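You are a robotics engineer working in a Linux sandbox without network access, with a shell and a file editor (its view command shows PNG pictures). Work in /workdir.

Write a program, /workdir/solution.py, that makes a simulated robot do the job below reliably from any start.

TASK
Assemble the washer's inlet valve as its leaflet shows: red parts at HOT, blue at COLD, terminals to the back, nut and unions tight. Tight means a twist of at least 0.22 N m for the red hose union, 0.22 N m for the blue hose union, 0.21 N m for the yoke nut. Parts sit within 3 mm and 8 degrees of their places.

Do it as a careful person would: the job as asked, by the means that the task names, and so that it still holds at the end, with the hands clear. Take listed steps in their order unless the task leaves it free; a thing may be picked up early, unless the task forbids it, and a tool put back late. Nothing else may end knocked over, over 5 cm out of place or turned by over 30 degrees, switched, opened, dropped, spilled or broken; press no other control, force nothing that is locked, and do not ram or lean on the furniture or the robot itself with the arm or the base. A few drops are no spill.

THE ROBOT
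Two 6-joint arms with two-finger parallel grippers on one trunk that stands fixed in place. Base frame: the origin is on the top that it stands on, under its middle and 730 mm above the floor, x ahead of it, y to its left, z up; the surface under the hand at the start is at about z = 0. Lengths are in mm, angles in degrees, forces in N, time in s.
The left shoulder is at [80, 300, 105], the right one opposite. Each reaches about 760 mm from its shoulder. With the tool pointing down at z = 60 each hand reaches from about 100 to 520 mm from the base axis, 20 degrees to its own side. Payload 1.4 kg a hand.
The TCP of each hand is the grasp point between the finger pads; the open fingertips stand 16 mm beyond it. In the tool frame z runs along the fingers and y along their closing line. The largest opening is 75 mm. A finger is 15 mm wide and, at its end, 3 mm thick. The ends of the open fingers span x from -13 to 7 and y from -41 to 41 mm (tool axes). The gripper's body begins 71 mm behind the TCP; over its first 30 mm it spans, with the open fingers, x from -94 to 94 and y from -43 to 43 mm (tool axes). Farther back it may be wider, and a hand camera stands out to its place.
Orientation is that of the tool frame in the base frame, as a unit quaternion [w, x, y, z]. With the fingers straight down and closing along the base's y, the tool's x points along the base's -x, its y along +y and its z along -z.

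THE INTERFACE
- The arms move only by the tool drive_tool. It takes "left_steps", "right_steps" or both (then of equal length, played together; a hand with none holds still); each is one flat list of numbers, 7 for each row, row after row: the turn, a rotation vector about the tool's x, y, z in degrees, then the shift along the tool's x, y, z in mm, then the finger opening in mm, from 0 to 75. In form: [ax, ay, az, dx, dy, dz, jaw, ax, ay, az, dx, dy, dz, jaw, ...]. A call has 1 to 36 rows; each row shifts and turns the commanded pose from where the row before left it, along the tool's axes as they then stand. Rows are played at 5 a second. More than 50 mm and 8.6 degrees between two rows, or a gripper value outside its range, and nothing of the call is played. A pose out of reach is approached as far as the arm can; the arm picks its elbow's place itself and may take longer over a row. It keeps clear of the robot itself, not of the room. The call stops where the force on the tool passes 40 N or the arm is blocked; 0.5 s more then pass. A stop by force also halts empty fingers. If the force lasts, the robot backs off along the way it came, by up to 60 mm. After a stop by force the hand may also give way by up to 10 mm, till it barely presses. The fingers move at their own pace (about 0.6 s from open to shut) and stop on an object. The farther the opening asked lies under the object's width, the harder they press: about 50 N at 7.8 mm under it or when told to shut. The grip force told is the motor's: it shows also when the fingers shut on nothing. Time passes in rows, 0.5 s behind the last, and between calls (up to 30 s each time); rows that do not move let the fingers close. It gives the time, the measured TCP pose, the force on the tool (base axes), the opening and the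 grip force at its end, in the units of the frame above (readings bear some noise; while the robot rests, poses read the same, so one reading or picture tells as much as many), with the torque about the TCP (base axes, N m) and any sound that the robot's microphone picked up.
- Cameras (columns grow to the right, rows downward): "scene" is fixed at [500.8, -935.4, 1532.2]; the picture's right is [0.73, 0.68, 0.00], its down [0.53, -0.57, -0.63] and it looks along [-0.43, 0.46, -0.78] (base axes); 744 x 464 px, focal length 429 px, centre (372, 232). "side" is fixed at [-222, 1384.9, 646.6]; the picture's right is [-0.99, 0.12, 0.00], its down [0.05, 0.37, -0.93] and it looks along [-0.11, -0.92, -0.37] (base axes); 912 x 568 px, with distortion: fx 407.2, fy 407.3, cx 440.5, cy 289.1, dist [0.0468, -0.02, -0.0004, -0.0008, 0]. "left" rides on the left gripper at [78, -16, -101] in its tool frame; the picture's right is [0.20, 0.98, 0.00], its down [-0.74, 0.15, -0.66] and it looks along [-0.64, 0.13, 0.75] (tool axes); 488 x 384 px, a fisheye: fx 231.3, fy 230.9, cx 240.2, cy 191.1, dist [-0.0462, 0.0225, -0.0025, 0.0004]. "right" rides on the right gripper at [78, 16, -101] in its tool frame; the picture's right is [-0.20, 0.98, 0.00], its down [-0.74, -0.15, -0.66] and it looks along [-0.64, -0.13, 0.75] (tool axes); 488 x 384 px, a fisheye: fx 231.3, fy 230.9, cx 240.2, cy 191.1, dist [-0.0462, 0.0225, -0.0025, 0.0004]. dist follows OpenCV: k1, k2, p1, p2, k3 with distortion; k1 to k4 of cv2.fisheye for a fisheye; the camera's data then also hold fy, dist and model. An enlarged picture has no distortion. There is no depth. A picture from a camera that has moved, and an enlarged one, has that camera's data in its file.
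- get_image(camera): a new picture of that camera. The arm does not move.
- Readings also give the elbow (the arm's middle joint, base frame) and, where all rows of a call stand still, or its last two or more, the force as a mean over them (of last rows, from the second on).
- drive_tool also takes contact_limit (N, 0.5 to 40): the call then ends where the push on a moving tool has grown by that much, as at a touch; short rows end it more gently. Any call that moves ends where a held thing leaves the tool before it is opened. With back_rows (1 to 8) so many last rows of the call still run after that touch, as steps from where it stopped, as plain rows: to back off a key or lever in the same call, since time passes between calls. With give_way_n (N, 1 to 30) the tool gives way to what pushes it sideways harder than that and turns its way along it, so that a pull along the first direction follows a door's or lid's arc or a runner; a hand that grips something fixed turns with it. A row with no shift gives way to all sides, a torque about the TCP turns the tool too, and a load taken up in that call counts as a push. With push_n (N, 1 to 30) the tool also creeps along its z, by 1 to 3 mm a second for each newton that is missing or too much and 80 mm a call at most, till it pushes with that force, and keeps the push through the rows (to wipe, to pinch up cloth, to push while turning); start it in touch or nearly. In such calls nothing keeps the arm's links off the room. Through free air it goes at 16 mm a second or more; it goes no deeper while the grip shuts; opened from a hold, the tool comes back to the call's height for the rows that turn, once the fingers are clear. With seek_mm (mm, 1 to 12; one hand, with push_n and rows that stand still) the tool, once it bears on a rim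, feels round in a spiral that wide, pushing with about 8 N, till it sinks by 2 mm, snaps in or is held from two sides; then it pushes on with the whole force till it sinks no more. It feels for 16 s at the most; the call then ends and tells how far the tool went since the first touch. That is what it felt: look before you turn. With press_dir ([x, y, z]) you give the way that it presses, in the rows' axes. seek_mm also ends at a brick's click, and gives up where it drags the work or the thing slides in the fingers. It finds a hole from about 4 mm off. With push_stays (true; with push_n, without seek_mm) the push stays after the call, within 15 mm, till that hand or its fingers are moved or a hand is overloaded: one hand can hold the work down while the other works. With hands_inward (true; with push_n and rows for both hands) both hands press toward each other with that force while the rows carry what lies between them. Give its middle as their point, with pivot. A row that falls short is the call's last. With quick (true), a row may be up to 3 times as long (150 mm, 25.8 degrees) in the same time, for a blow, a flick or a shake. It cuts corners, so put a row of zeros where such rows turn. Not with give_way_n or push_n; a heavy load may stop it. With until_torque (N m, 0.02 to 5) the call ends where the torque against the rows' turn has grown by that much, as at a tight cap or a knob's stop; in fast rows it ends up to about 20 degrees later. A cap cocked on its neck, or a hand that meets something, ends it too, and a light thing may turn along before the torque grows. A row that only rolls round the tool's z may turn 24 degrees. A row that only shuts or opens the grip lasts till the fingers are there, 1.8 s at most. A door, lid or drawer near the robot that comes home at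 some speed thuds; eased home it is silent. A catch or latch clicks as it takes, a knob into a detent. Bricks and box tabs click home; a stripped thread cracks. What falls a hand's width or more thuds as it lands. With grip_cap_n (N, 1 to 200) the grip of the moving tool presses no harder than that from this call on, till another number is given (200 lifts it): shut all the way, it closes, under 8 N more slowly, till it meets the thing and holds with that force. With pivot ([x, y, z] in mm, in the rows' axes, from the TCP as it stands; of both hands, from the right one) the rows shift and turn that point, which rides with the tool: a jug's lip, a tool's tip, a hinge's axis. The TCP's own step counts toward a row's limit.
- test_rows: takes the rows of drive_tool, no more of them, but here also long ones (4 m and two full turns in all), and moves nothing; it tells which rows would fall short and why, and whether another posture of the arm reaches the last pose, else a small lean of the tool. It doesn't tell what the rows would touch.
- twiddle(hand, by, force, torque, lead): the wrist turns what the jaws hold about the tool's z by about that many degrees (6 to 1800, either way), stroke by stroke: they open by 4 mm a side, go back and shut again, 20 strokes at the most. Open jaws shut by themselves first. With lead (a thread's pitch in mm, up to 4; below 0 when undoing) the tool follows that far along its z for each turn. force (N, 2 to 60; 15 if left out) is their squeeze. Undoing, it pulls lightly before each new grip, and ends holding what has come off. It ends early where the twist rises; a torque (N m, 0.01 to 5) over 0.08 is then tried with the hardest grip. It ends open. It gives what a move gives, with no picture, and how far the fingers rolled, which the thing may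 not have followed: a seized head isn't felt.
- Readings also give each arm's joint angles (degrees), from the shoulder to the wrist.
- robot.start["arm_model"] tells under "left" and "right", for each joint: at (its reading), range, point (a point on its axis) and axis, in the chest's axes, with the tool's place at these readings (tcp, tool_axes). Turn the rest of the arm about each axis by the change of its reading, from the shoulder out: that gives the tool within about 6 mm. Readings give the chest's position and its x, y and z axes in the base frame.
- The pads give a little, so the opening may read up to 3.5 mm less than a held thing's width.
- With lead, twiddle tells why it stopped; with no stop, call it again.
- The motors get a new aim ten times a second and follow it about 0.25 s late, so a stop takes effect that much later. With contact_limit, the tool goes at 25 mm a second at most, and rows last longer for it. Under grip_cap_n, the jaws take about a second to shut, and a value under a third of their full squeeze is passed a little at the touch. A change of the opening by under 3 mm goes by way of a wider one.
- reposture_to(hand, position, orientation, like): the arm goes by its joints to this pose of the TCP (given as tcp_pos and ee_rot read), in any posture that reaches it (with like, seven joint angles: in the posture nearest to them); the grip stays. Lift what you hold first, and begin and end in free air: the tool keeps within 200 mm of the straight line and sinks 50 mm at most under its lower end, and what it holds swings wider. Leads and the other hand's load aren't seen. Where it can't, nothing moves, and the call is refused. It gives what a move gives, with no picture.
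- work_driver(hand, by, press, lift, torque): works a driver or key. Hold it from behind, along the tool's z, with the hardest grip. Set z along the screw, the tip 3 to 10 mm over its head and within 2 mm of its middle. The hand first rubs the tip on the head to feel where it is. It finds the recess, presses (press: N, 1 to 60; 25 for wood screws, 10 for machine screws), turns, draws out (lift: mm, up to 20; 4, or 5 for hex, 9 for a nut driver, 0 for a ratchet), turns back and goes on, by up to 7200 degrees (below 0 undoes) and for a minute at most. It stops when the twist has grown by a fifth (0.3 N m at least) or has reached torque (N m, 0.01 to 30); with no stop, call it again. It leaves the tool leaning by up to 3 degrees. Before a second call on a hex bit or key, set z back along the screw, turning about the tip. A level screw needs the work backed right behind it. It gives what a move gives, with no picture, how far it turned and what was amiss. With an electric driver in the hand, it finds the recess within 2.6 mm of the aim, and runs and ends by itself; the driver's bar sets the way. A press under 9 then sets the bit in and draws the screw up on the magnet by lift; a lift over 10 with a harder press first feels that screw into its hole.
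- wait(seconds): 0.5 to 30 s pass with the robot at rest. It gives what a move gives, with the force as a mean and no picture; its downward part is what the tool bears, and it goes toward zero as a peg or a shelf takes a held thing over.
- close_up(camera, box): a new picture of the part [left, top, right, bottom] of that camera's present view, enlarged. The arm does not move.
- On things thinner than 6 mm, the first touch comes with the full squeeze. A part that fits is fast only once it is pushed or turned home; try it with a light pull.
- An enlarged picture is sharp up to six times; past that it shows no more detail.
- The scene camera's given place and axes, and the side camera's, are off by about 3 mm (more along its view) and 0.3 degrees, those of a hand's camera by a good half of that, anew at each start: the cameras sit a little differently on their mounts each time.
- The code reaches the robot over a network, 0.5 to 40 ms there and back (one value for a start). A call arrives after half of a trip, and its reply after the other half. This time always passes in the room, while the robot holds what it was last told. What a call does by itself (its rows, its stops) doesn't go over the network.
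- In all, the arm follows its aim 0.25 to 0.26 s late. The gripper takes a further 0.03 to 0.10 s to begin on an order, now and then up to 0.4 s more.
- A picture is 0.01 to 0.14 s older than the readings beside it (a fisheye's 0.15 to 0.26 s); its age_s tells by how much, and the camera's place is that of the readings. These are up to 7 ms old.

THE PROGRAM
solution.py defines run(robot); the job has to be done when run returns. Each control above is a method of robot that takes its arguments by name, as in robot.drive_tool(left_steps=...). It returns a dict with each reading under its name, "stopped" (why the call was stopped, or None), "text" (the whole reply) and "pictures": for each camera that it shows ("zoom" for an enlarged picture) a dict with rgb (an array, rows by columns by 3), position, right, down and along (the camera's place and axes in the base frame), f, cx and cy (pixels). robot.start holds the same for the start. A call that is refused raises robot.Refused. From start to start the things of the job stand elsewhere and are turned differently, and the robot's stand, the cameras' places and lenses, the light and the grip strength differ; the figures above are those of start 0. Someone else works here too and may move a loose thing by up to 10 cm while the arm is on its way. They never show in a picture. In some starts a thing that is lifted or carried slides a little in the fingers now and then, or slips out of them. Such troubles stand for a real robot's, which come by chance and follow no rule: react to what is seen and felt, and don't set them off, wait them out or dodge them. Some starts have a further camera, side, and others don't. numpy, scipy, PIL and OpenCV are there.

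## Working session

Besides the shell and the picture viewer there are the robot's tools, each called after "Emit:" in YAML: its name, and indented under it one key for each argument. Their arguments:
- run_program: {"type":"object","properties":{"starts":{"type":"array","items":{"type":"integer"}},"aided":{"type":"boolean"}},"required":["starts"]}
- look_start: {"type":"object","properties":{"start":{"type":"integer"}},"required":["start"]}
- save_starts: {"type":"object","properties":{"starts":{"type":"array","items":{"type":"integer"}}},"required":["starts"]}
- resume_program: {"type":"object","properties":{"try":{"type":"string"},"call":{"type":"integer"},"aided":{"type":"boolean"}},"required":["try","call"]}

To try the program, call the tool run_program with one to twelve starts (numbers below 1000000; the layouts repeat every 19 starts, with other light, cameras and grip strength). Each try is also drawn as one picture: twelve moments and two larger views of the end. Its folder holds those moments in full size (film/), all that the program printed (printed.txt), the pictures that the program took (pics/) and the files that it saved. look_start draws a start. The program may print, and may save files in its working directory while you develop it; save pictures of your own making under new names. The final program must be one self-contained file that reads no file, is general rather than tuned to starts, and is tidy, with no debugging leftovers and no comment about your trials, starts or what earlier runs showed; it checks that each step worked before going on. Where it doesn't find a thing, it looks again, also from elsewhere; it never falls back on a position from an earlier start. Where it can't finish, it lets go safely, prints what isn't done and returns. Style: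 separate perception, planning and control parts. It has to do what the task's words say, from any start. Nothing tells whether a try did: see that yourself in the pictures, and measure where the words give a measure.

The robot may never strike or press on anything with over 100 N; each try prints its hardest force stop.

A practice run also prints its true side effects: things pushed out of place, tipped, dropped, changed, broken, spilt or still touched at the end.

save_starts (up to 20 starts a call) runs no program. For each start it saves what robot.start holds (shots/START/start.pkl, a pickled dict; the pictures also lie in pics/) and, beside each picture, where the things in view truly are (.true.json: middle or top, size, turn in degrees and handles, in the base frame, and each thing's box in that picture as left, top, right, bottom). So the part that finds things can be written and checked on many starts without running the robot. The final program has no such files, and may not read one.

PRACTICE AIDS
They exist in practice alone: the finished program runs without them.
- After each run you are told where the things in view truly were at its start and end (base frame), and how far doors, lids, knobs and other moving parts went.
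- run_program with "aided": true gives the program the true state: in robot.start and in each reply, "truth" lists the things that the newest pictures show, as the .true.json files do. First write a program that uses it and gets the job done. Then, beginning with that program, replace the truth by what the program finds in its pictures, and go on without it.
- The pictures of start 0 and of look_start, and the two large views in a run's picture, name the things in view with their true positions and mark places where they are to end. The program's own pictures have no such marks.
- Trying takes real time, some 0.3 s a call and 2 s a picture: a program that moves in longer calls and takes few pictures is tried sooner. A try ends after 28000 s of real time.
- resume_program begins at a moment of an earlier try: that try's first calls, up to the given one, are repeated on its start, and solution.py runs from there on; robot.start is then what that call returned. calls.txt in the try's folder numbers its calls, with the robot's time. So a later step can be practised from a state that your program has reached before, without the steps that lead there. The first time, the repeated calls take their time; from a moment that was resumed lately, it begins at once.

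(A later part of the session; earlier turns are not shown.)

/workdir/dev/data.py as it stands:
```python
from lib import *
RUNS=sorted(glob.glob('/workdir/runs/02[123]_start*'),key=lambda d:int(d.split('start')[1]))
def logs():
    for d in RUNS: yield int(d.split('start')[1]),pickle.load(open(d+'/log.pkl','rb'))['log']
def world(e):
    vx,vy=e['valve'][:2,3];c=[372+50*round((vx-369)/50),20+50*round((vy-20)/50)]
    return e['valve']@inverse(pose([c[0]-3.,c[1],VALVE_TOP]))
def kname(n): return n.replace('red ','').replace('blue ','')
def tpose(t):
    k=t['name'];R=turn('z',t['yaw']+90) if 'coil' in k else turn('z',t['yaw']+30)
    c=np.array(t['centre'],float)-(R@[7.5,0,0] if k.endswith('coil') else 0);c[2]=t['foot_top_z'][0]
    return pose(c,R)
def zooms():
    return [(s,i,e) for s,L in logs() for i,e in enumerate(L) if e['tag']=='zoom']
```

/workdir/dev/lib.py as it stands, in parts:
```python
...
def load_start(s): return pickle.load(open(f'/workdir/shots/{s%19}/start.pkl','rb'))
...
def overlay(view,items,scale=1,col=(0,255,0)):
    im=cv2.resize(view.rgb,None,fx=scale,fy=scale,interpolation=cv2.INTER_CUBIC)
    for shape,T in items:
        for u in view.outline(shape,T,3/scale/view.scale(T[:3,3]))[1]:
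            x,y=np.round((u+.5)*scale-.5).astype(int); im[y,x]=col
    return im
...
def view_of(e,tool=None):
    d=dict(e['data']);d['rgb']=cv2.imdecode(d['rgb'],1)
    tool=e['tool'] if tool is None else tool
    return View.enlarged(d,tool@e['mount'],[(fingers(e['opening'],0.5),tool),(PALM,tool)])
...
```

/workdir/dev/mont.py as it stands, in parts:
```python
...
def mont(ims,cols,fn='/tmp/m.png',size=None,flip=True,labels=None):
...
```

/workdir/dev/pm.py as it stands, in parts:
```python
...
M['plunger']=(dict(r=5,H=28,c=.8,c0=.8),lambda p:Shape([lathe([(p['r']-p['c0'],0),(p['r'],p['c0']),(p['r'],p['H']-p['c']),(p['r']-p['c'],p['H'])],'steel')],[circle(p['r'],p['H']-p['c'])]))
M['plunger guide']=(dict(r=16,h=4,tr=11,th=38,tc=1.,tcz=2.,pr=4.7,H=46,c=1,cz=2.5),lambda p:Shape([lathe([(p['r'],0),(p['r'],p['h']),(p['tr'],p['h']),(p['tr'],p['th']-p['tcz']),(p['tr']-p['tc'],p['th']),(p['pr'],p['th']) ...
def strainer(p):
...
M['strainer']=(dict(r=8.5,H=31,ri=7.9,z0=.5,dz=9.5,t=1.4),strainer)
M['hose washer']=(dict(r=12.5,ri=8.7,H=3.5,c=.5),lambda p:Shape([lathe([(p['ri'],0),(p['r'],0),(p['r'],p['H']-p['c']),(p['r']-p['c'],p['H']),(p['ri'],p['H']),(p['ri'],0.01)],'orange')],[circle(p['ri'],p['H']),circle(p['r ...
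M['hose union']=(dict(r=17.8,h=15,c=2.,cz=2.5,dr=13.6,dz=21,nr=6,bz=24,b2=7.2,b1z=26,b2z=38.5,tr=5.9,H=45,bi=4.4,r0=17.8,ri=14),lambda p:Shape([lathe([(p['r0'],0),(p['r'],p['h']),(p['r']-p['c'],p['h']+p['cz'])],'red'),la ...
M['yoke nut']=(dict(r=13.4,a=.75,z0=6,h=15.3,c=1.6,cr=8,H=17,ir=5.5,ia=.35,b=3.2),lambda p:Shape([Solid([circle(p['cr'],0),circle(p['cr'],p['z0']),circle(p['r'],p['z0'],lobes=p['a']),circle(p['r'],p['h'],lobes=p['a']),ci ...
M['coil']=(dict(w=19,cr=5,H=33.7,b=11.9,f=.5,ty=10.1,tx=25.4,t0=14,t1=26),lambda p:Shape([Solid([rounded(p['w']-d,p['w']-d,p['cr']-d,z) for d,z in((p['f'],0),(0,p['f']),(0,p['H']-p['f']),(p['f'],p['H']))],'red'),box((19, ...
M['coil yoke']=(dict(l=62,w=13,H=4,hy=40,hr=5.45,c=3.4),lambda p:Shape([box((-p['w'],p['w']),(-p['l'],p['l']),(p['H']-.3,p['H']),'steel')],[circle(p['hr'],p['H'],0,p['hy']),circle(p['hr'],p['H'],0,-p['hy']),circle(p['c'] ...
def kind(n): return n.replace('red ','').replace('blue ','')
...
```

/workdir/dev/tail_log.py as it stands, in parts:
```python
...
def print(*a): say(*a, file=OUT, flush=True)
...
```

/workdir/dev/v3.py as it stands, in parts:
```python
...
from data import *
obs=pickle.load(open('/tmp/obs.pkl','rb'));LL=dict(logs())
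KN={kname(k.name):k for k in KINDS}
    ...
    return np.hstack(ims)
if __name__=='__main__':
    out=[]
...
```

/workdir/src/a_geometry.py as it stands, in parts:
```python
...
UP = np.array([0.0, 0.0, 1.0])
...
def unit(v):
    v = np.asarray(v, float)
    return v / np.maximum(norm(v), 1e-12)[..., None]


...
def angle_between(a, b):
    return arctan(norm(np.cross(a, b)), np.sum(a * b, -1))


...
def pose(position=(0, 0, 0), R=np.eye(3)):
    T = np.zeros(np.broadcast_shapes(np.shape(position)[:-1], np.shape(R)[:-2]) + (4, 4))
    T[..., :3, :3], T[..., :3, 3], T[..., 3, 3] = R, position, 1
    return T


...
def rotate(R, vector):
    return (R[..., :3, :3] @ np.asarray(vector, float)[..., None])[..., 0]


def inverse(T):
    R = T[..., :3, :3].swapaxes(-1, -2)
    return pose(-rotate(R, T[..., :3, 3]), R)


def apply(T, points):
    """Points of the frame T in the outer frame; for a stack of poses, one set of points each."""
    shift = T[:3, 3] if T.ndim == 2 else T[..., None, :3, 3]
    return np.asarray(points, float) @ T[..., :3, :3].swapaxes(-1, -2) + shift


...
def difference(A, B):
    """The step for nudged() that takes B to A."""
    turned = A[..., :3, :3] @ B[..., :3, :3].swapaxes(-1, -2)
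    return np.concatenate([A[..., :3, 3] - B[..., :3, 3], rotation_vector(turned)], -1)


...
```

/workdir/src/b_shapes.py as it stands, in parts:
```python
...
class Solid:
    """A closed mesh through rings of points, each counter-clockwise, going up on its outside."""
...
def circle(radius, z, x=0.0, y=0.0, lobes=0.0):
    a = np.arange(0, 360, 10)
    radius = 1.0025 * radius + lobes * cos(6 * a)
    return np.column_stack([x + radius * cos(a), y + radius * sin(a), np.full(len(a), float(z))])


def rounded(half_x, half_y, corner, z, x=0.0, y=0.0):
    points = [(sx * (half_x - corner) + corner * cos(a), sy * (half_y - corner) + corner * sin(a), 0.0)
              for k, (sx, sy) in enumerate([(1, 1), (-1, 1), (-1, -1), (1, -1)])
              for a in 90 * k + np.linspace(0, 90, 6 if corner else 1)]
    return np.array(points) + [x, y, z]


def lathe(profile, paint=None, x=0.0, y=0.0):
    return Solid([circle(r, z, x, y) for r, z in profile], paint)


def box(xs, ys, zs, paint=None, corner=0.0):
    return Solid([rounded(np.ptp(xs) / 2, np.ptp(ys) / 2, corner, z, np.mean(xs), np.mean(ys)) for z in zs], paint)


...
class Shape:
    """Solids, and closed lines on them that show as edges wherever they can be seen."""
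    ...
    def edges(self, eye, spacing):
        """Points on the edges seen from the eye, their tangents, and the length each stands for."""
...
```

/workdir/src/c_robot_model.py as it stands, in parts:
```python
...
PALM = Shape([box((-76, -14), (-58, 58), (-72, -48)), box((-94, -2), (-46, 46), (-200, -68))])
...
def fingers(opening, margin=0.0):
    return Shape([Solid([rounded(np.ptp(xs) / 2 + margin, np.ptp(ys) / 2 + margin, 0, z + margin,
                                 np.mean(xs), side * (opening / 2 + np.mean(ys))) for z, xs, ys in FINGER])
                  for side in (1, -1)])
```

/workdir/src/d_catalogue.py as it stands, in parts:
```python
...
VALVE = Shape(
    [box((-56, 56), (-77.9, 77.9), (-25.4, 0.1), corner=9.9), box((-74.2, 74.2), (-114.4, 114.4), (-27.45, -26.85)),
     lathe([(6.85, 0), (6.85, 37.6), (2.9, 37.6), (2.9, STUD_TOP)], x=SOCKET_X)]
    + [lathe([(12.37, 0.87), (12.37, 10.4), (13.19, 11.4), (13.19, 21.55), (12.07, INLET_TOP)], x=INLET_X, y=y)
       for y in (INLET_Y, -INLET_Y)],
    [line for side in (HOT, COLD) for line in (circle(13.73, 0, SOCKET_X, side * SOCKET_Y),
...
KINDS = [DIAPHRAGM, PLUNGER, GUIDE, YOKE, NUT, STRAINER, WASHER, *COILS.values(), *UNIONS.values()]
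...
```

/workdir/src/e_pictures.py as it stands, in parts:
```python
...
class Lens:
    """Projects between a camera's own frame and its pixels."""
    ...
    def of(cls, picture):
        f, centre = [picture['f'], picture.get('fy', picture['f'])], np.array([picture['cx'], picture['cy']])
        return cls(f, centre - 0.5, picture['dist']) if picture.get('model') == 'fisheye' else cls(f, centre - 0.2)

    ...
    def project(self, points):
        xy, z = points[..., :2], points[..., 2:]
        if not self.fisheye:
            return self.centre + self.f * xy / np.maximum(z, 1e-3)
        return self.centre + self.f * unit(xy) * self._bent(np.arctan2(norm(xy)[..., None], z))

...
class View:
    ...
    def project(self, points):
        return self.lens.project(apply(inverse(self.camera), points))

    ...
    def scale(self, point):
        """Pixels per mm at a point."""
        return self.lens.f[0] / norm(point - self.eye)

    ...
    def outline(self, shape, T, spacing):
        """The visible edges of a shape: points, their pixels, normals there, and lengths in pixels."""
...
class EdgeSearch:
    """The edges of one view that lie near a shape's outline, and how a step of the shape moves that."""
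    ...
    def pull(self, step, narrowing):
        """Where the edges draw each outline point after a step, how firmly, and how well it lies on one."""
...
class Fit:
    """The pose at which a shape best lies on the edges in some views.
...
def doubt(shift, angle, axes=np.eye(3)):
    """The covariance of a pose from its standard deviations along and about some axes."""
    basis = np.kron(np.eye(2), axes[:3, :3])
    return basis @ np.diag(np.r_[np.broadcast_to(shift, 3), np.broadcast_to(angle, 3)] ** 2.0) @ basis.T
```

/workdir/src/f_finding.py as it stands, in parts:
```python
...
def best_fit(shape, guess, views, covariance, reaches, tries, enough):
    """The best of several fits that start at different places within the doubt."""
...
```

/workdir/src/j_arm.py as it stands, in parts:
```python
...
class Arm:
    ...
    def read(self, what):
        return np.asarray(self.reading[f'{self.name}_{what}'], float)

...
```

View /tmp/m.png

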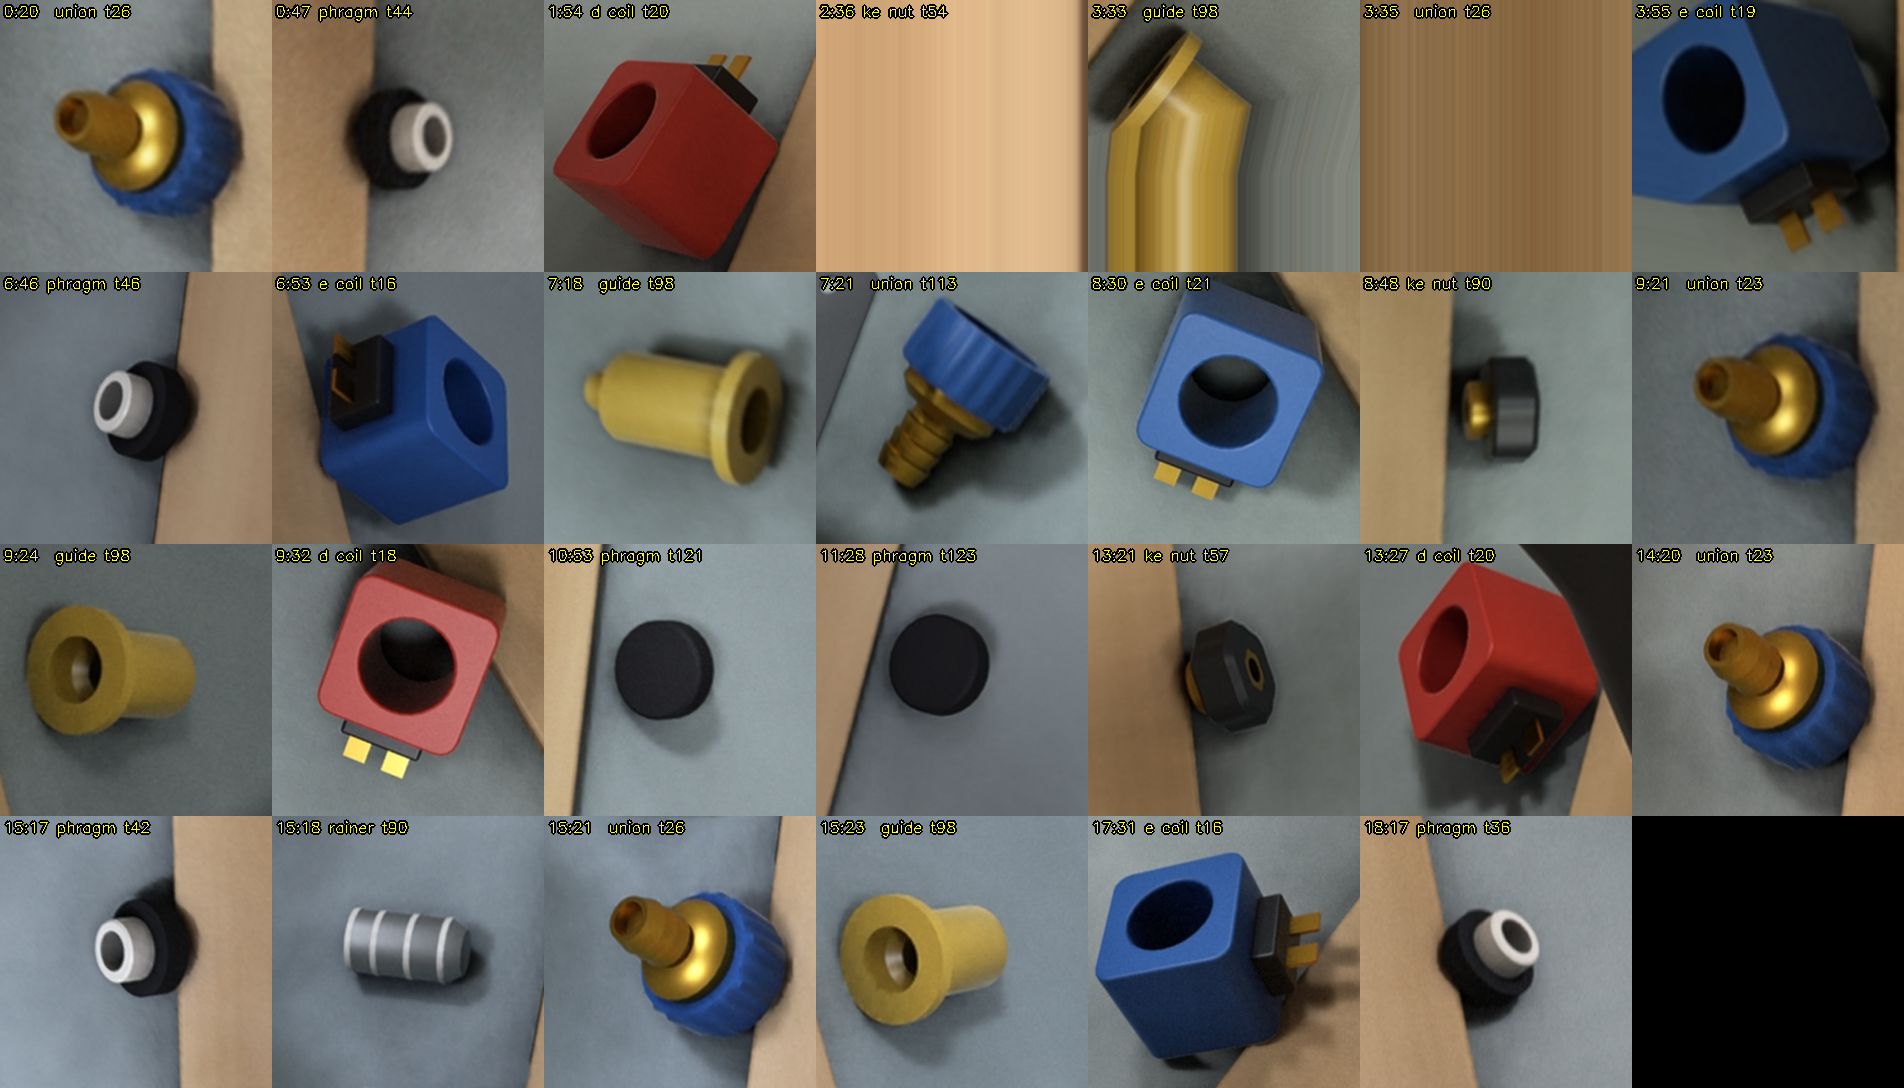

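```bash
cd /workdir/dev && export OMP_NUM_THREADS=1 OPENBLAS_NUM_THREADS=1; python3 - <<'E'
from data import *
rows=[]
for s,i,e in zooms():
    C=e['tool']@e['mount'];P=apply(inverse(C),e['args'][0]);d=e['data']
    l=Lens.of(d);u=l.project(P);fl=Lens.of(load_start(s)['pictures']['left' if e['side']>0 else 'right'])
    rows.append((angle_between(P,UP),*(P[:2]/P[2]),*u,*fl.project(P),d['f'],*(-l.centre/l.f),*((488-l.centre)/l.f),s,i))
rows=np.array(sorted(rows));np.set_printoptions(linewidth=200)
print(rows[-24:]);print(rows[::25])
E
```

```text
[[  56.76    0.73   -1.34  230.78   81.39  346.22   -5.28  432.8     0.19   -1.53    1.32   -0.4     9.     20.  ]
 [  56.87    0.74   -1.34  231.94   83.63  347.69   -4.96  430.3     0.2    -1.54    1.33   -0.4    11.     20.  ]
 [  57.14   -1.12   -1.07  320.57  337.22   76.99   35.86  313.7    -2.14   -2.14   -0.59   -0.59    6.     27.  ]
 [  58.02   -1.14   -1.13  315.57  317.15   78.01   29.91  313.1    -2.14   -2.14   -0.58   -0.58   14.     52.  ]
 [  58.93    1.3    -1.03  223.9   345.5   420.9    46.5   311.4     0.58   -2.14    2.15   -0.58   16.     26.  ]
 [  59.41    1.2    -1.19  192.6   299.5   405.9    26.79  313.8     0.59   -2.14    2.15   -0.59    3.     54.  ]
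 [  59.43    1.17   -1.22  183.81  288.55  401.58   22.46  312.7     0.59   -2.14    2.15   -0.58    4.     51.  ]
 [  59.62    0.1    -1.7   257.46 -403.22  254.04  -42.92  751.8    -0.24   -1.17    0.41   -0.52    2.     36.  ]
 [  59.63    1.21   -1.2   195.13  296.55  406.39   26.11  314.1     0.59   -2.14    2.15   -0.59   18.     54.  ]
 [  60.36    1.23   -1.25  201.15  279.94  406.1    21.82  314.1     0.59   -2.14    2.15   -0.59   15.     17.  ]
 [  60.87    0.95   -1.52  148.66  176.14  366.37  -12.02  283.9     0.43   -2.14    2.15   -0.42   16.     25.  ]
 [  61.43   -0.12   -1.83  231.99 -496.73  224.4   -49.92  748.5    -0.43   -1.17    0.23   -0.52    3.     35.  ]
 [  61.98   -0.83   -1.69  195.85 -114.36  132.29  -27.64  523.2    -1.2    -1.47   -0.27   -0.54    1.     51.  ]
 [  62.01    1.61   -0.97  330.49  346.93  448.56   65.22  295.7     0.5    -2.14    2.15   -0.49    4.     50.  ]
 [  62.18    0.74   -1.74  310.34 -195.05  335.67  -33.76  562.4     0.19   -1.4     1.06   -0.53    1.     17.  ]
 [  62.27    1.81   -0.58  404.56  389.69  472.76  116.13  249.2     0.19   -2.14    2.15   -0.19    3.     55.  ]
 [  62.41    1.41   -1.29  254.24  270.92  420.58   25.25  318.4     0.61   -2.14    2.15   -0.61    6.     50.  ]
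 [  62.82   -1.27   -1.48  273.76  208.31   78.88    3.61  313.1    -2.14   -2.14   -0.58   -0.58    4.     26.  ]
 [  63.18   -1.44   -1.36  224.99  250.46   59.19   20.42  318.8    -2.14   -2.14   -0.61   -0.61   17.     26.  ]
 [  63.81    0.57   -1.95  325.45 -420.03  309.42  -49.88  633.2     0.05   -1.29    0.82   -0.52   12.     20.  ]
 [  63.87   -1.44   -1.44  223.27  222.86   62.3    13.35  317.8    -2.14   -2.14   -0.61   -0.61    1.     50.  ]
 [  64.02    0.48   -1.99  321.42 -487.77  298.79  -53.52  660.8    -0.     -1.26    0.73   -0.52    7.     38.  ]
 [  65.13    1.82   -1.16  385.06  306.14  455.22   52.72  312.6     0.58   -2.14    2.15   -0.58   10.     43.  ]
 [  66.02   -1.1    -1.96  298.72   52.27  112.77  -35.35  286.2    -2.14   -2.14   -0.44   -0.44   13.     25.  ]]
[[   7.52   -0.12   -0.05  261.27  255.53  211.82  178.68 1302.3    -0.32   -0.25    0.05    0.13    7.     50.  ]
 [  15.47    0.25    0.11  231.08  237.16  296.77  215.43 1219.7     0.06   -0.08    0.46    0.32   15.     34.  ]
 [  18.8     0.31   -0.14  222.48  268.35  308.23  158.88 1158.      0.12   -0.37    0.54    0.05    1.     20.  ]
 [  23.2     0.35   -0.25  217.1   276.99  315.37  136.66 1081.1     0.15   -0.51    0.6    -0.05   11.     17.  ]
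 [  26.59    0.49    0.1   212.64  235.57  344.    211.47 1011.4     0.28   -0.13    0.76    0.35   12.     46.  ]
 [  31.62    0.06   -0.61  237.99  287.08  252.21   65.31  896.8    -0.2    -0.93    0.34   -0.39    9.     23.  ]
 [  35.52    0.71   -0.02  209.88  253.54  380.93  185.74  827.5     0.46   -0.33    1.05    0.26   14.     24.  ]
 [  38.02   -0.58   -0.53  303.43  301.13  128.51   88.59  747.2    -0.98   -0.93   -0.33   -0.28   17.     20.  ]
 [  40.94    0.07   -0.86  239.69  225.44  252.48   29.07  755.2    -0.25   -1.16    0.4    -0.52   14.     34.  ]
 [  45.23    0.52   -0.86  200.01  294.02  331.63   37.46  573.9     0.17   -1.38    1.02   -0.53    1.     34.  ]
 [  50.77    1.22   -0.06  183.23  256.19  439.65  181.62  470.6     0.83   -0.6     1.87    0.44    7.     21.  ]
 [  56.49    1.05   -1.08  147.57  329.38  394.35   31.33  311.      0.58   -2.14    2.15   -0.57    5.     20.  ]
 [  63.87   -1.44   -1.44  223.27  222.86   62.3    13.35  317.8    -2.14   -2.14   -0.61   -0.61    1.     50.  ]]
```

```bash
cd /workdir/dev && cat > refine.py <<'E'
# Gauss-Newton on model parameters over many sightings
from data import *
from scipy.spatial import cKDTree
from pm import search
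M={}
M['diaphragm']=(dict(r=13,h=7.4,cr=8.25,H=15,b=5.3,c=0.5,r0=11.5,z0=2),lambda p:Shape([lathe([(p['r0'],0),(p['r'],p['z0']),(p['r'],p['h'])],'black'),lathe([(p['cr'],p['h']),(p['cr'],p['H']-p['c']),(p['cr']-p['c'],p['H']),(p['b'],p['H']),(p['b'],p['h'])],'white')],[circle(p['cr'],p['h']),circle(p['b'],p['H']),circle(p['b'],p['h']),circle(p['cr'],p['H']-p['c'])]))
M['plunger']=(dict(r=5,H=28,c=1,cz=1,c0=1,z0=1),lambda p:Shape([lathe([(p['r']-p['c0'],0),(p['r'],p['z0']),(p['r'],p['H']-p['cz']),(p['r']-p['c'],p['H'])],'steel')],[circle(p['r'],p['H']-p['cz']),circle(p['r']-p['c'],p['H'])]))
M['plunger guide']=(dict(r=16.3,h=4.1,tr=11.2,th=38.8,tc=1.,tcz=2.,pr=4.8,H=47,c=1,cz=2.5,b=8),lambda p:Shape([lathe([(p['r'],0),(p['r'],p['h']),(p['tr'],p['h']),(p['tr'],p['th']-p['tcz']),(p['tr']-p['tc'],p['th']),(p['pr'],p['th']),(p['pr'],p['H']-p['cz']),(p['pr']-p['c'],p['H'])],'yellow')],[circle(p['r'],p['h']),circle(p['tr']-p['tc'],p['th']),circle(p['pr']-p['c'],p['H']),circle(p['b'],0),circle(p['r'],0)]))
def strainer(p):
    zs=[p['z0']+k*p['dz'] for k in range(4)]
    return Shape([lathe([(p['r0'],0),(p['ri'],p['z0']),(p['ri'],p['H'])],'steel')]+[lathe([(p['r'],z),(p['r'],z+p['t'])],'white') for z in zs],[circle(p['ri'],p['H'])]+[circle(p['ri'],z+p['t']) for z in zs[:3]])
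M['strainer']=(dict(r=8.6,H=31,ri=7.8,z0=4,dz=8.4,t=1.4,r0=6),strainer)
M['hose washer']=(dict(r=12.6,ri=8.7,H=3.5,c=.7,cz=.7,c0=.7),lambda p:Shape([lathe([(p['ri'],0),(p['r']-p['c0'],0),(p['r'],p['c0']),(p['r'],p['H']-p['cz']),(p['r']-p['c'],p['H']),(p['ri'],p['H']),(p['ri'],0.01)],'orange')],[]))
M['hose union']=(dict(r=18.1,h=15.2,c=2.,cz=2.5,dr=13.8,dz=21.2,nr=6.1,bz=24.3,b2=7.3,b1z=26.3,b2z=39,tr=6,H=45.5,bi=4.45,r0=18,ri=14.2,z0=17.7),lambda p:Shape([lathe([(p['r0'],0),(p['r'],p['h']),(p['r']-p['c'],p['h']+p['cz'])],'red'),lathe([(p['dr'],p['z0']),(p['dr'],p['dz']),(p['nr'],p['bz']),(p['b2'],p['b1z']),(p['b2'],p['b2z']),(p['tr'],p['H'])],'brass')],[circle(p['dr'],p['dz']),circle(p['dr'],p['z0']),circle(p['bi'],p['H']),circle(p['ri'],0)]))
M['yoke nut']=(dict(r=13.5,a=.75,z0=6,h=15.3,c=1.6,cr=8,H=17,ir=5.5,ia=.35,b=3.2,c0=1),lambda p:Shape([lathe([(p['cr']-p['c0'],0),(p['cr'],p['c0']),(p['cr'],p['z0'])],'brass'),Solid([circle(p['r'],p['z0'],lobes=p['a']),circle(p['r'],p['h'],lobes=p['a']),circle(p['r']-p['c'],p['H'],lobes=p['a'])],'black')],[circle(p['ir'],p['H'],lobes=p['ia']),circle(p['b'],p['H'])]))
M['coil']=(dict(w=19,cr=5,H=33.7,b=11.9,f=.5,ty=10.1,tx=25.4,t0=14,t1=26,sx=34,s0=2,s1=8.3,sz=20),lambda p:Shape([Solid([rounded(p['w']-d,p['w']-d,p['cr']-d,z) for d,z in((p['f'],0),(0,p['f']),(0,p['H']-p['f']),(p['f'],p['H']))],'red'),box((p['w'],p['tx']),(-p['ty'],p['ty']),(p['t0'],p['t1']),'black')]+[box((p['tx'],p['sx']),(s*p['s0'],s*p['s1']),(p['sz']-.4,p['sz']+.4),'brass') for s in(1,-1)],[circle(p['b'],p['H']),rounded(p['w']-.2,p['w']-.2,p['cr'],p['H']-.1)]))
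M['coil yoke']=(dict(l=61.7,w=12.9,H=4,hy=39.8,hr=5.45,c=3.4,z0=3.6),lambda p:Shape([box((-p['w'],p['w']),(-p['l'],p['l']),(p['z0'],p['H']),'steel')],[circle(p['hr'],p['H'],0,p['hy']),circle(p['hr'],p['H'],0,-p['hy']),circle(p['c'],p['H'])]))
def refine(name,sights,its=4,fix=(),sd=.6,p=None):
    """sights: [views, guess, doubt, start]"""
    p0,make=M[name];p=dict(p or p0);keys=[k for k in p if k not in fix]
    for it in range(its):
        sh=make(p);shs=[make({**p,k:p[k]+.1}) for k in keys];A=np.eye(len(keys))/sd**2;b=np.array([p0[k]-p[k] for k in keys])/sd**2;sc=[]
        for S in sights:
            views,guess,C,start=S
            f=Fit(sh,guess,views,C,(1,.5,.3) if it==0 else (.5,.3),start);S[3]=f.pose;sc.append(f.score)
            if f.score<.25: continue
            JJ=[];rr=[];ww=[]
            for v in views:
                E=EdgeSearch(v,sh,f.pose,.8 if it<2 else .5)
                if len(E.points)<5: continue
                t,w,_=E.pull(np.zeros(6),.5);_,u,n,_=v.outline(sh,f.pose,max(8/v.scale(apply(f.pose,sh.middle)),sh.radius/40))
                eye=apply(inverse(f.pose),v.eye);cols=[]
                for s2 in [sh]+shs:
                    P,tg,_=s2.edges(eye,.4);P=apply(f.pose,P);u2=v.project(P);t2=unit(v.project(P+.01*rotate(f.pose,tg))-u2)
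                    d,j=cKDTree(u2).query(u,6);al=np.abs(np.sum(t2[j]*n[:,None],2));j=j[np.arange(len(u)),np.argmin(d+8*al,1)]
                    n2=t2[j]@[[0,1],[-1,0]];n2*=np.sign(np.sum(n2*n,1))[:,None]
                    cols.append(np.sum((u2[j]-u)*n2,1))
                Jp=(np.array(cols[1:])-cols[0]).T/.1;Jp[np.abs(Jp)>2.5*v.scale(f.pose[:3,3])]=0
                JJ.append(np.c_[Jp,E.jacobian]);rr.append(t);ww.append(w*.3)
            J,r,w=np.vstack(JJ),np.hstack(rr),np.hstack(ww);H=(J.T*w)@J;g=(J.T*w)@r;n=len(keys)
            Pi=np.linalg.inv(C);H[n:,n:]+=Pi;g[n:]+=Pi@difference(guess,f.pose)
            K=H[:n,n:]@np.linalg.inv(H[n:,n:]);A+=H[:n,:n]-K@H[n:,:n];b+=g[:n]-K@g[n:]
        d=np.clip(1.3*np.linalg.solve(A,b),-.5,.5)
        for k,x in zip(keys,d): p[k]+=x
        print(name,it,len(sights),'score',np.percentile(sc,[0,10,50,90]),flush=True)
    s=np.sqrt(np.diag(np.linalg.inv(A)));print('  ',', '.join(f'{k}={p[k]:.2f}({e:.2f})' for k,e in zip(keys,s)))
    return p
def gather(name,runs,nz=12):
    sh=M[name][1](M[name][0]);out=[]
    for o in [o for o in pickle.load(open('/tmp/obs.pkl','rb')) if o[0]==name][::2][:nz]:
        v=view_of(LOGS[o[1]][o[2]]);out.append([[v],o[3],doubt(1.5,(.3,.3,30 if 'nut' in name else 3)),o[4]])
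        if 'nut' in name: out[-1][1]=pose(o[3][:3,3],o[4][:3,:3])
    for d in runs:
        L=pickle.load(open(d+'/log.pkl','rb'))['log'];done=set()
        for i,e in enumerate(L):
            for n,T,cam,score,idx in e['fits']:
                if kname(n)!=name or tuple(idx) in done or score<.24: continue
                done.add(tuple(idx));views=[]
                for j in idx:
                    ej=L[j];v=view_of(ej);c=[f[2] for f in ej['fits'] if f[4]==idx][0]
                    if angle_between(c[:3,2],v.camera[:3,2])>5: c=c@inverse(ej['tool']@ej['mount'])@v.camera
                    D=c@inverse(v.camera);v.camera=c;v.blockers=[(s,D@t) for s,t in v.blockers]
                    if len(idx)>1:
                        KN={k.name:k for k in KINDS}
                        v.blockers+=[(fingers(ej['other'][2],.5),ej['other'][1]),(PALM,ej['other'][1]),(VALVE,ej['valve'])]+[(KN[a].shape,b) for a,b,st in ej['things'] if st is not None]
                    views.append(v)
                out.append([views,T,doubt(4,(.7,.7,5) if e['tag']=='pick' else 3),T])
    return out
LOGS=dict(logs())
if __name__=='__main__':
    runs=[d for g in sys.argv[2].split(',') for d in glob.glob(f'/workdir/runs/{g}*')];ims=[]
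    for name in sys.argv[1].split(','):
        S=gather(name,runs,8);S=S[:8]+S[8:][::max(1,len(S[8:])//20)]
        p=refine(name,S,5);sh=M[name][1](p)
        for views,_,_,T in S[8:][::max(1,len(S[8:])//4)][:4]:
            for v in views[-1:]:
                c=apply(T,sh.middle);r=int(v.scale(c)*sh.radius*1.1);ims.append(cv2.getRectSubPix(overlay(v,[(sh,T)],2),(4*r,4*r),tuple(map(float,v.project(c)*2))))
    mont(ims,4,size=470)
E
export OMP_NUM_THREADS=1 OPENBLAS_NUM_THREADS=1; time python3 refine.py 'strainer,hose washer,hose union' 021
```

```text
strainer 0 13 score [0.31 0.33 0.51 0.66]
strainer 1 13 score [0.31 0.31 0.59 0.68]
strainer 2 13 score [0.29 0.32 0.56 0.62]
strainer 3 13 score [0.29 0.34 0.59 0.63]
strainer 4 13 score [0.3  0.36 0.58 0.64]
   r=8.50(0.03), H=31.61(0.07), ri=8.19(0.03), z0=4.29(0.14), dz=8.75(0.03), t=1.12(0.11), r0=6.07(0.13)
hose washer 0 32 score [0.48 0.52 0.61 0.79]
hose washer 1 32 score [0.58 0.68 0.8  0.85]
hose washer 2 32 score [0.65 0.73 0.82 0.87]
hose washer 3 32 score [0.64 0.73 0.83 0.87]
hose washer 4 32 score [0.64 0.72 0.83 0.87]
   r=12.65(0.04), ri=8.85(0.05), H=3.88(0.27), c=0.52(0.14), cz=0.54(0.11), c0=0.39(0.28)
hose union 0 10 score [0.38 0.38 0.46 0.51]
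hose union 1 10 score [0.46 0.52 0.56 0.66]
hose union 2 10 score [0.46 0.55 0.61 0.68]
hose union 3 10 score [0.51 0.56 0.63 0.7 ]
hose union 4 10 score [0.52 0.58 0.63 0.7 ]
   r=18.23(0.08), h=14.65(0.32), c=1.15(0.26), cz=2.99(0.42), dr=13.95(0.04), dz=21.66(0.12), nr=5.83(0.30), bz=24.43(0.55), b2=7.24(0.06), b1z=27.53(0.36), b2z=39.31(0.45), tr=5.97(0.09), H=44.69(0.15), bi=4.43(0.06), r0=17.95(0.08), ri=14.20(0.60), z0=17.76(0.14)
real	0m13.475s
user	0m12.963s
sys	0m0.850s
```

View /tmp/m.png

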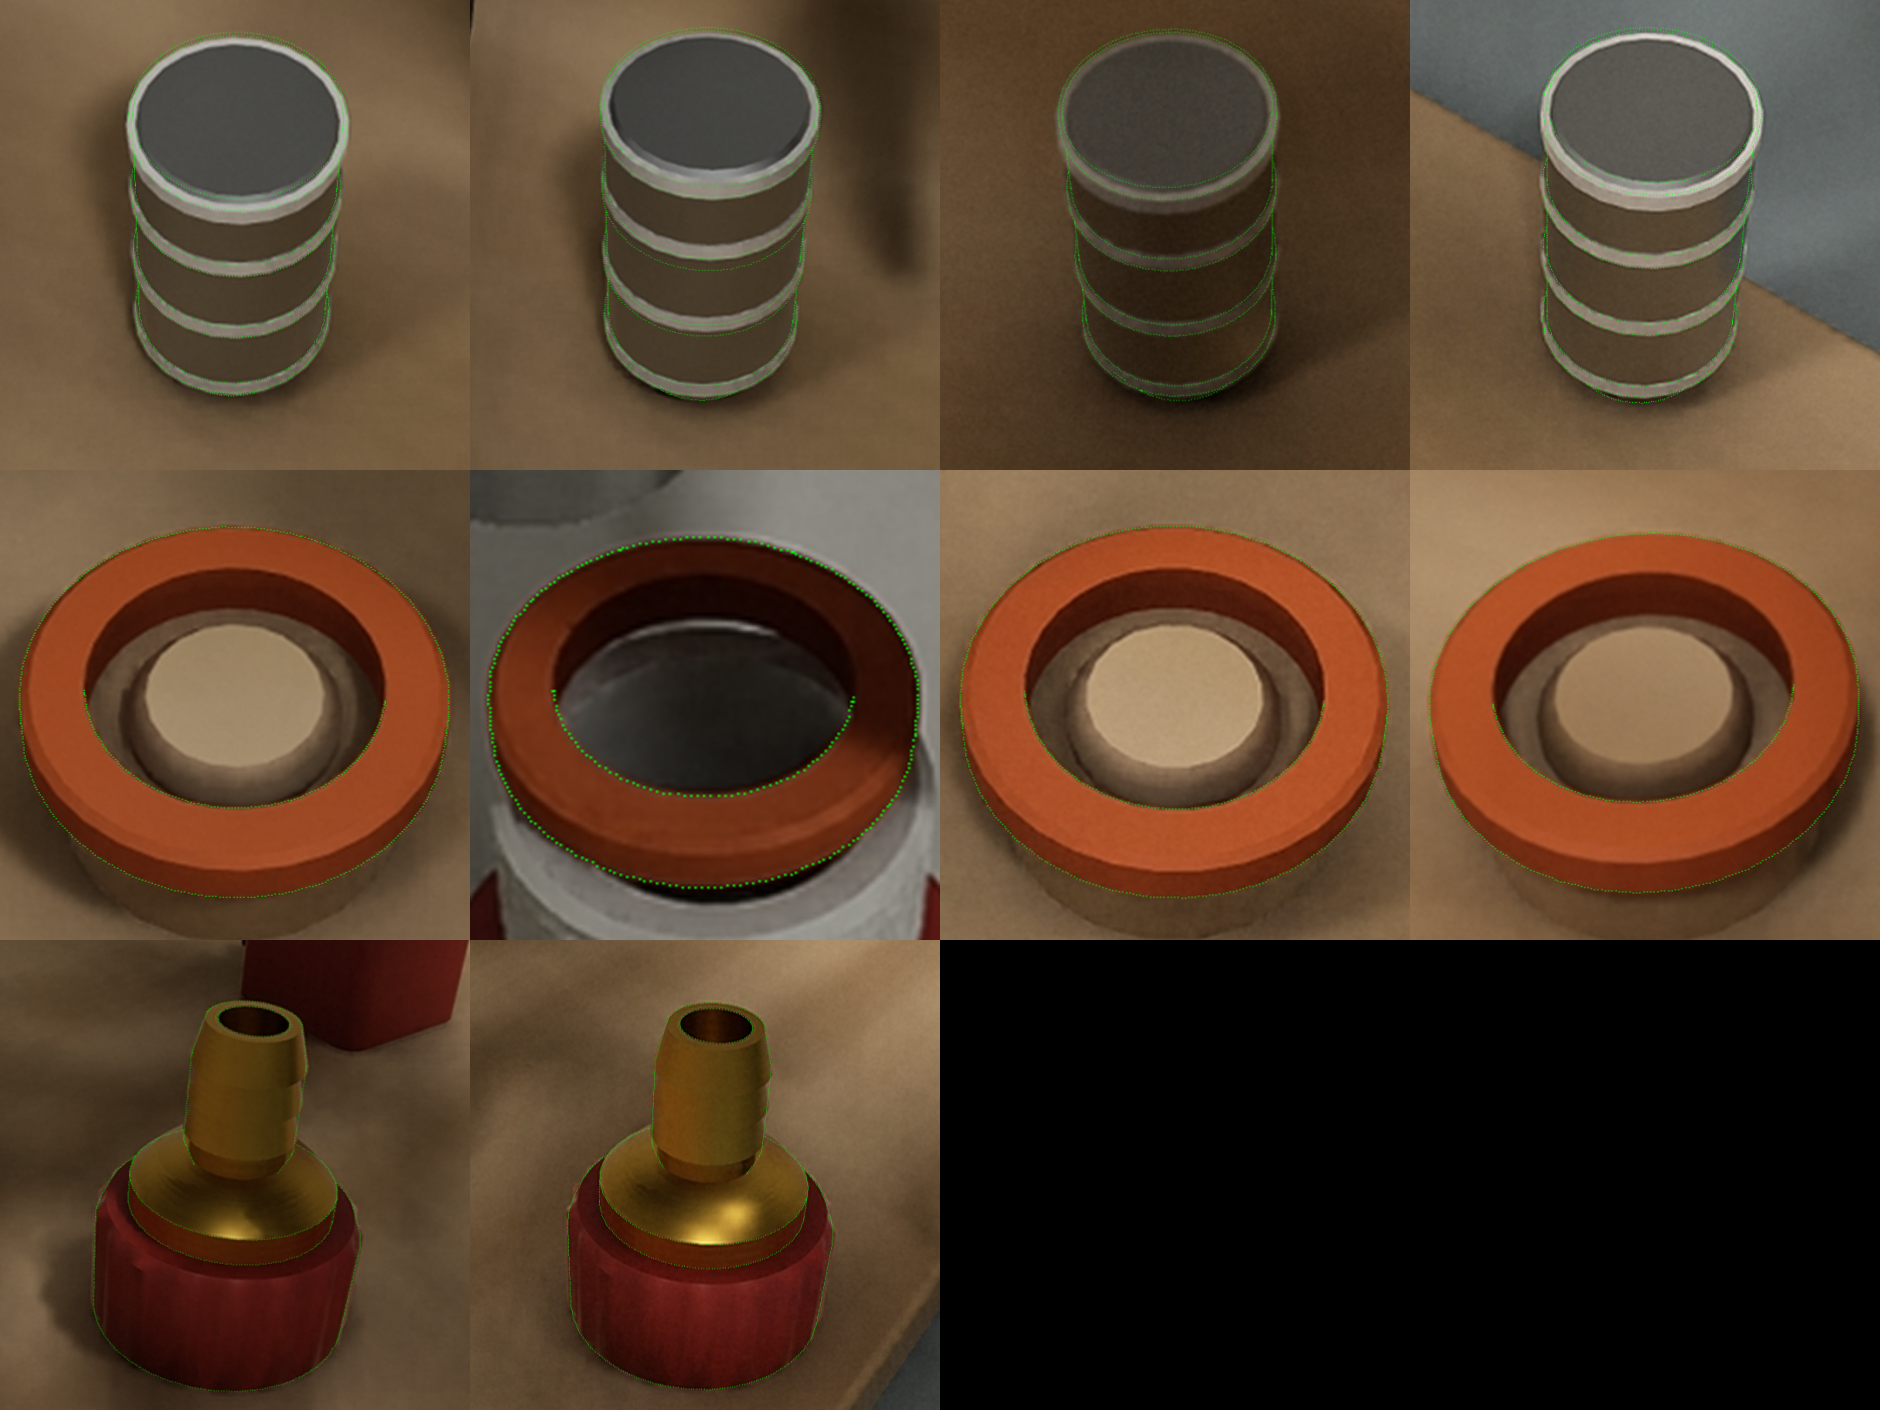

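```bash
cd /workdir/dev && python3 - <<'E'
s=open('refine.py').read()
s=s.replace("(p['ri'],p['H'])],'steel')]+","(p['ri'],zs[3]+p['t']),(p['rt'],p['H'])],'steel')]+").replace("[circle(p['ri'],p['H'])]+[circle(p['ri'],z+p['t'])","[circle(p['rt'],p['H'])]+[circle(p['ri'],z+p['t'])")
s=s.replace("dict(r=8.6,H=31,ri=7.8,z0=4,dz=8.4,t=1.4,r0=6)","dict(r=8.6,H=31,ri=8.1,rt=7.55,z0=3.8,dz=8.5,t=1.3,r0=6)")
s=s.replace("'orange')],[]))","'orange')],[circle(p['ri'],p['H']),circle(p['ri'],.02)]))").replace("dict(r=12.6,ri=8.7,H=3.5,c=.7,cz=.7,c0=.7)","dict(r=12.65,ri=8.85,H=3.9,c=.5,cz=.5,c0=.4)")
s=s.replace("dict(r=18.1,h=15.2,c=2.,cz=2.5,dr=13.8,dz=21.2,nr=6.1,bz=24.3,b2=7.3,b1z=26.3,b2z=39,tr=6,H=45.5,bi=4.45,r0=18,ri=14.2,z0=17.7)","dict(r=18.2,h=14.7,c=1.2,cz=3,dr=13.95,dz=21.7,nr=5.8,bz=24.5,b2=7.25,b1z=27.5,b2z=39.3,tr=6,H=44.8,bi=4.45,r0=18,ri=14.2,z0=17.75)")
s=s.replace("        p=refine(name,S,5)","        for x in S: x[3]=best_fit(M[name][1](M[name][0]),x[3],x[0],doubt(1,.3),(1,.5,.3),8,.9).pose\n        p=refine(name,S,5)")
open('refine.py','w').write(s)
E
export OMP_NUM_THREADS=1 OPENBLAS_NUM_THREADS=1; time python3 refine.py 'strainer,hose washer' 021
```

```text
strainer 0 13 score [0.27 0.34 0.52 0.64]
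strainer 1 13 score [0.32 0.4  0.48 0.59]
strainer 2 13 score [0.25 0.33 0.5  0.56]
strainer 3 13 score [0.28 0.4  0.53 0.6 ]
strainer 4 13 score [0.33 0.44 0.54 0.63]
   r=8.51(0.03), H=30.96(0.11), ri=8.40(0.03), rt=7.84(0.04), z0=4.08(0.09), dz=8.61(0.04), t=1.20(0.08), r0=6.32(0.10)
hose washer 0 32 score [0.62 0.71 0.79 0.85]
hose washer 1 32 score [0.63 0.7  0.78 0.83]
hose washer 2 32 score [0.64 0.71 0.79 0.84]
hose washer 3 32 score [0.64 0.71 0.79 0.85]
hose washer 4 32 score [0.64 0.71 0.79 0.84]
   r=12.67(0.03), ri=8.91(0.02), H=3.95(0.06), c=0.51(0.11), cz=0.53(0.09), c0=0.36(0.08)
real	0m16.154s
user	0m15.697s
sys	0m0.764s
```

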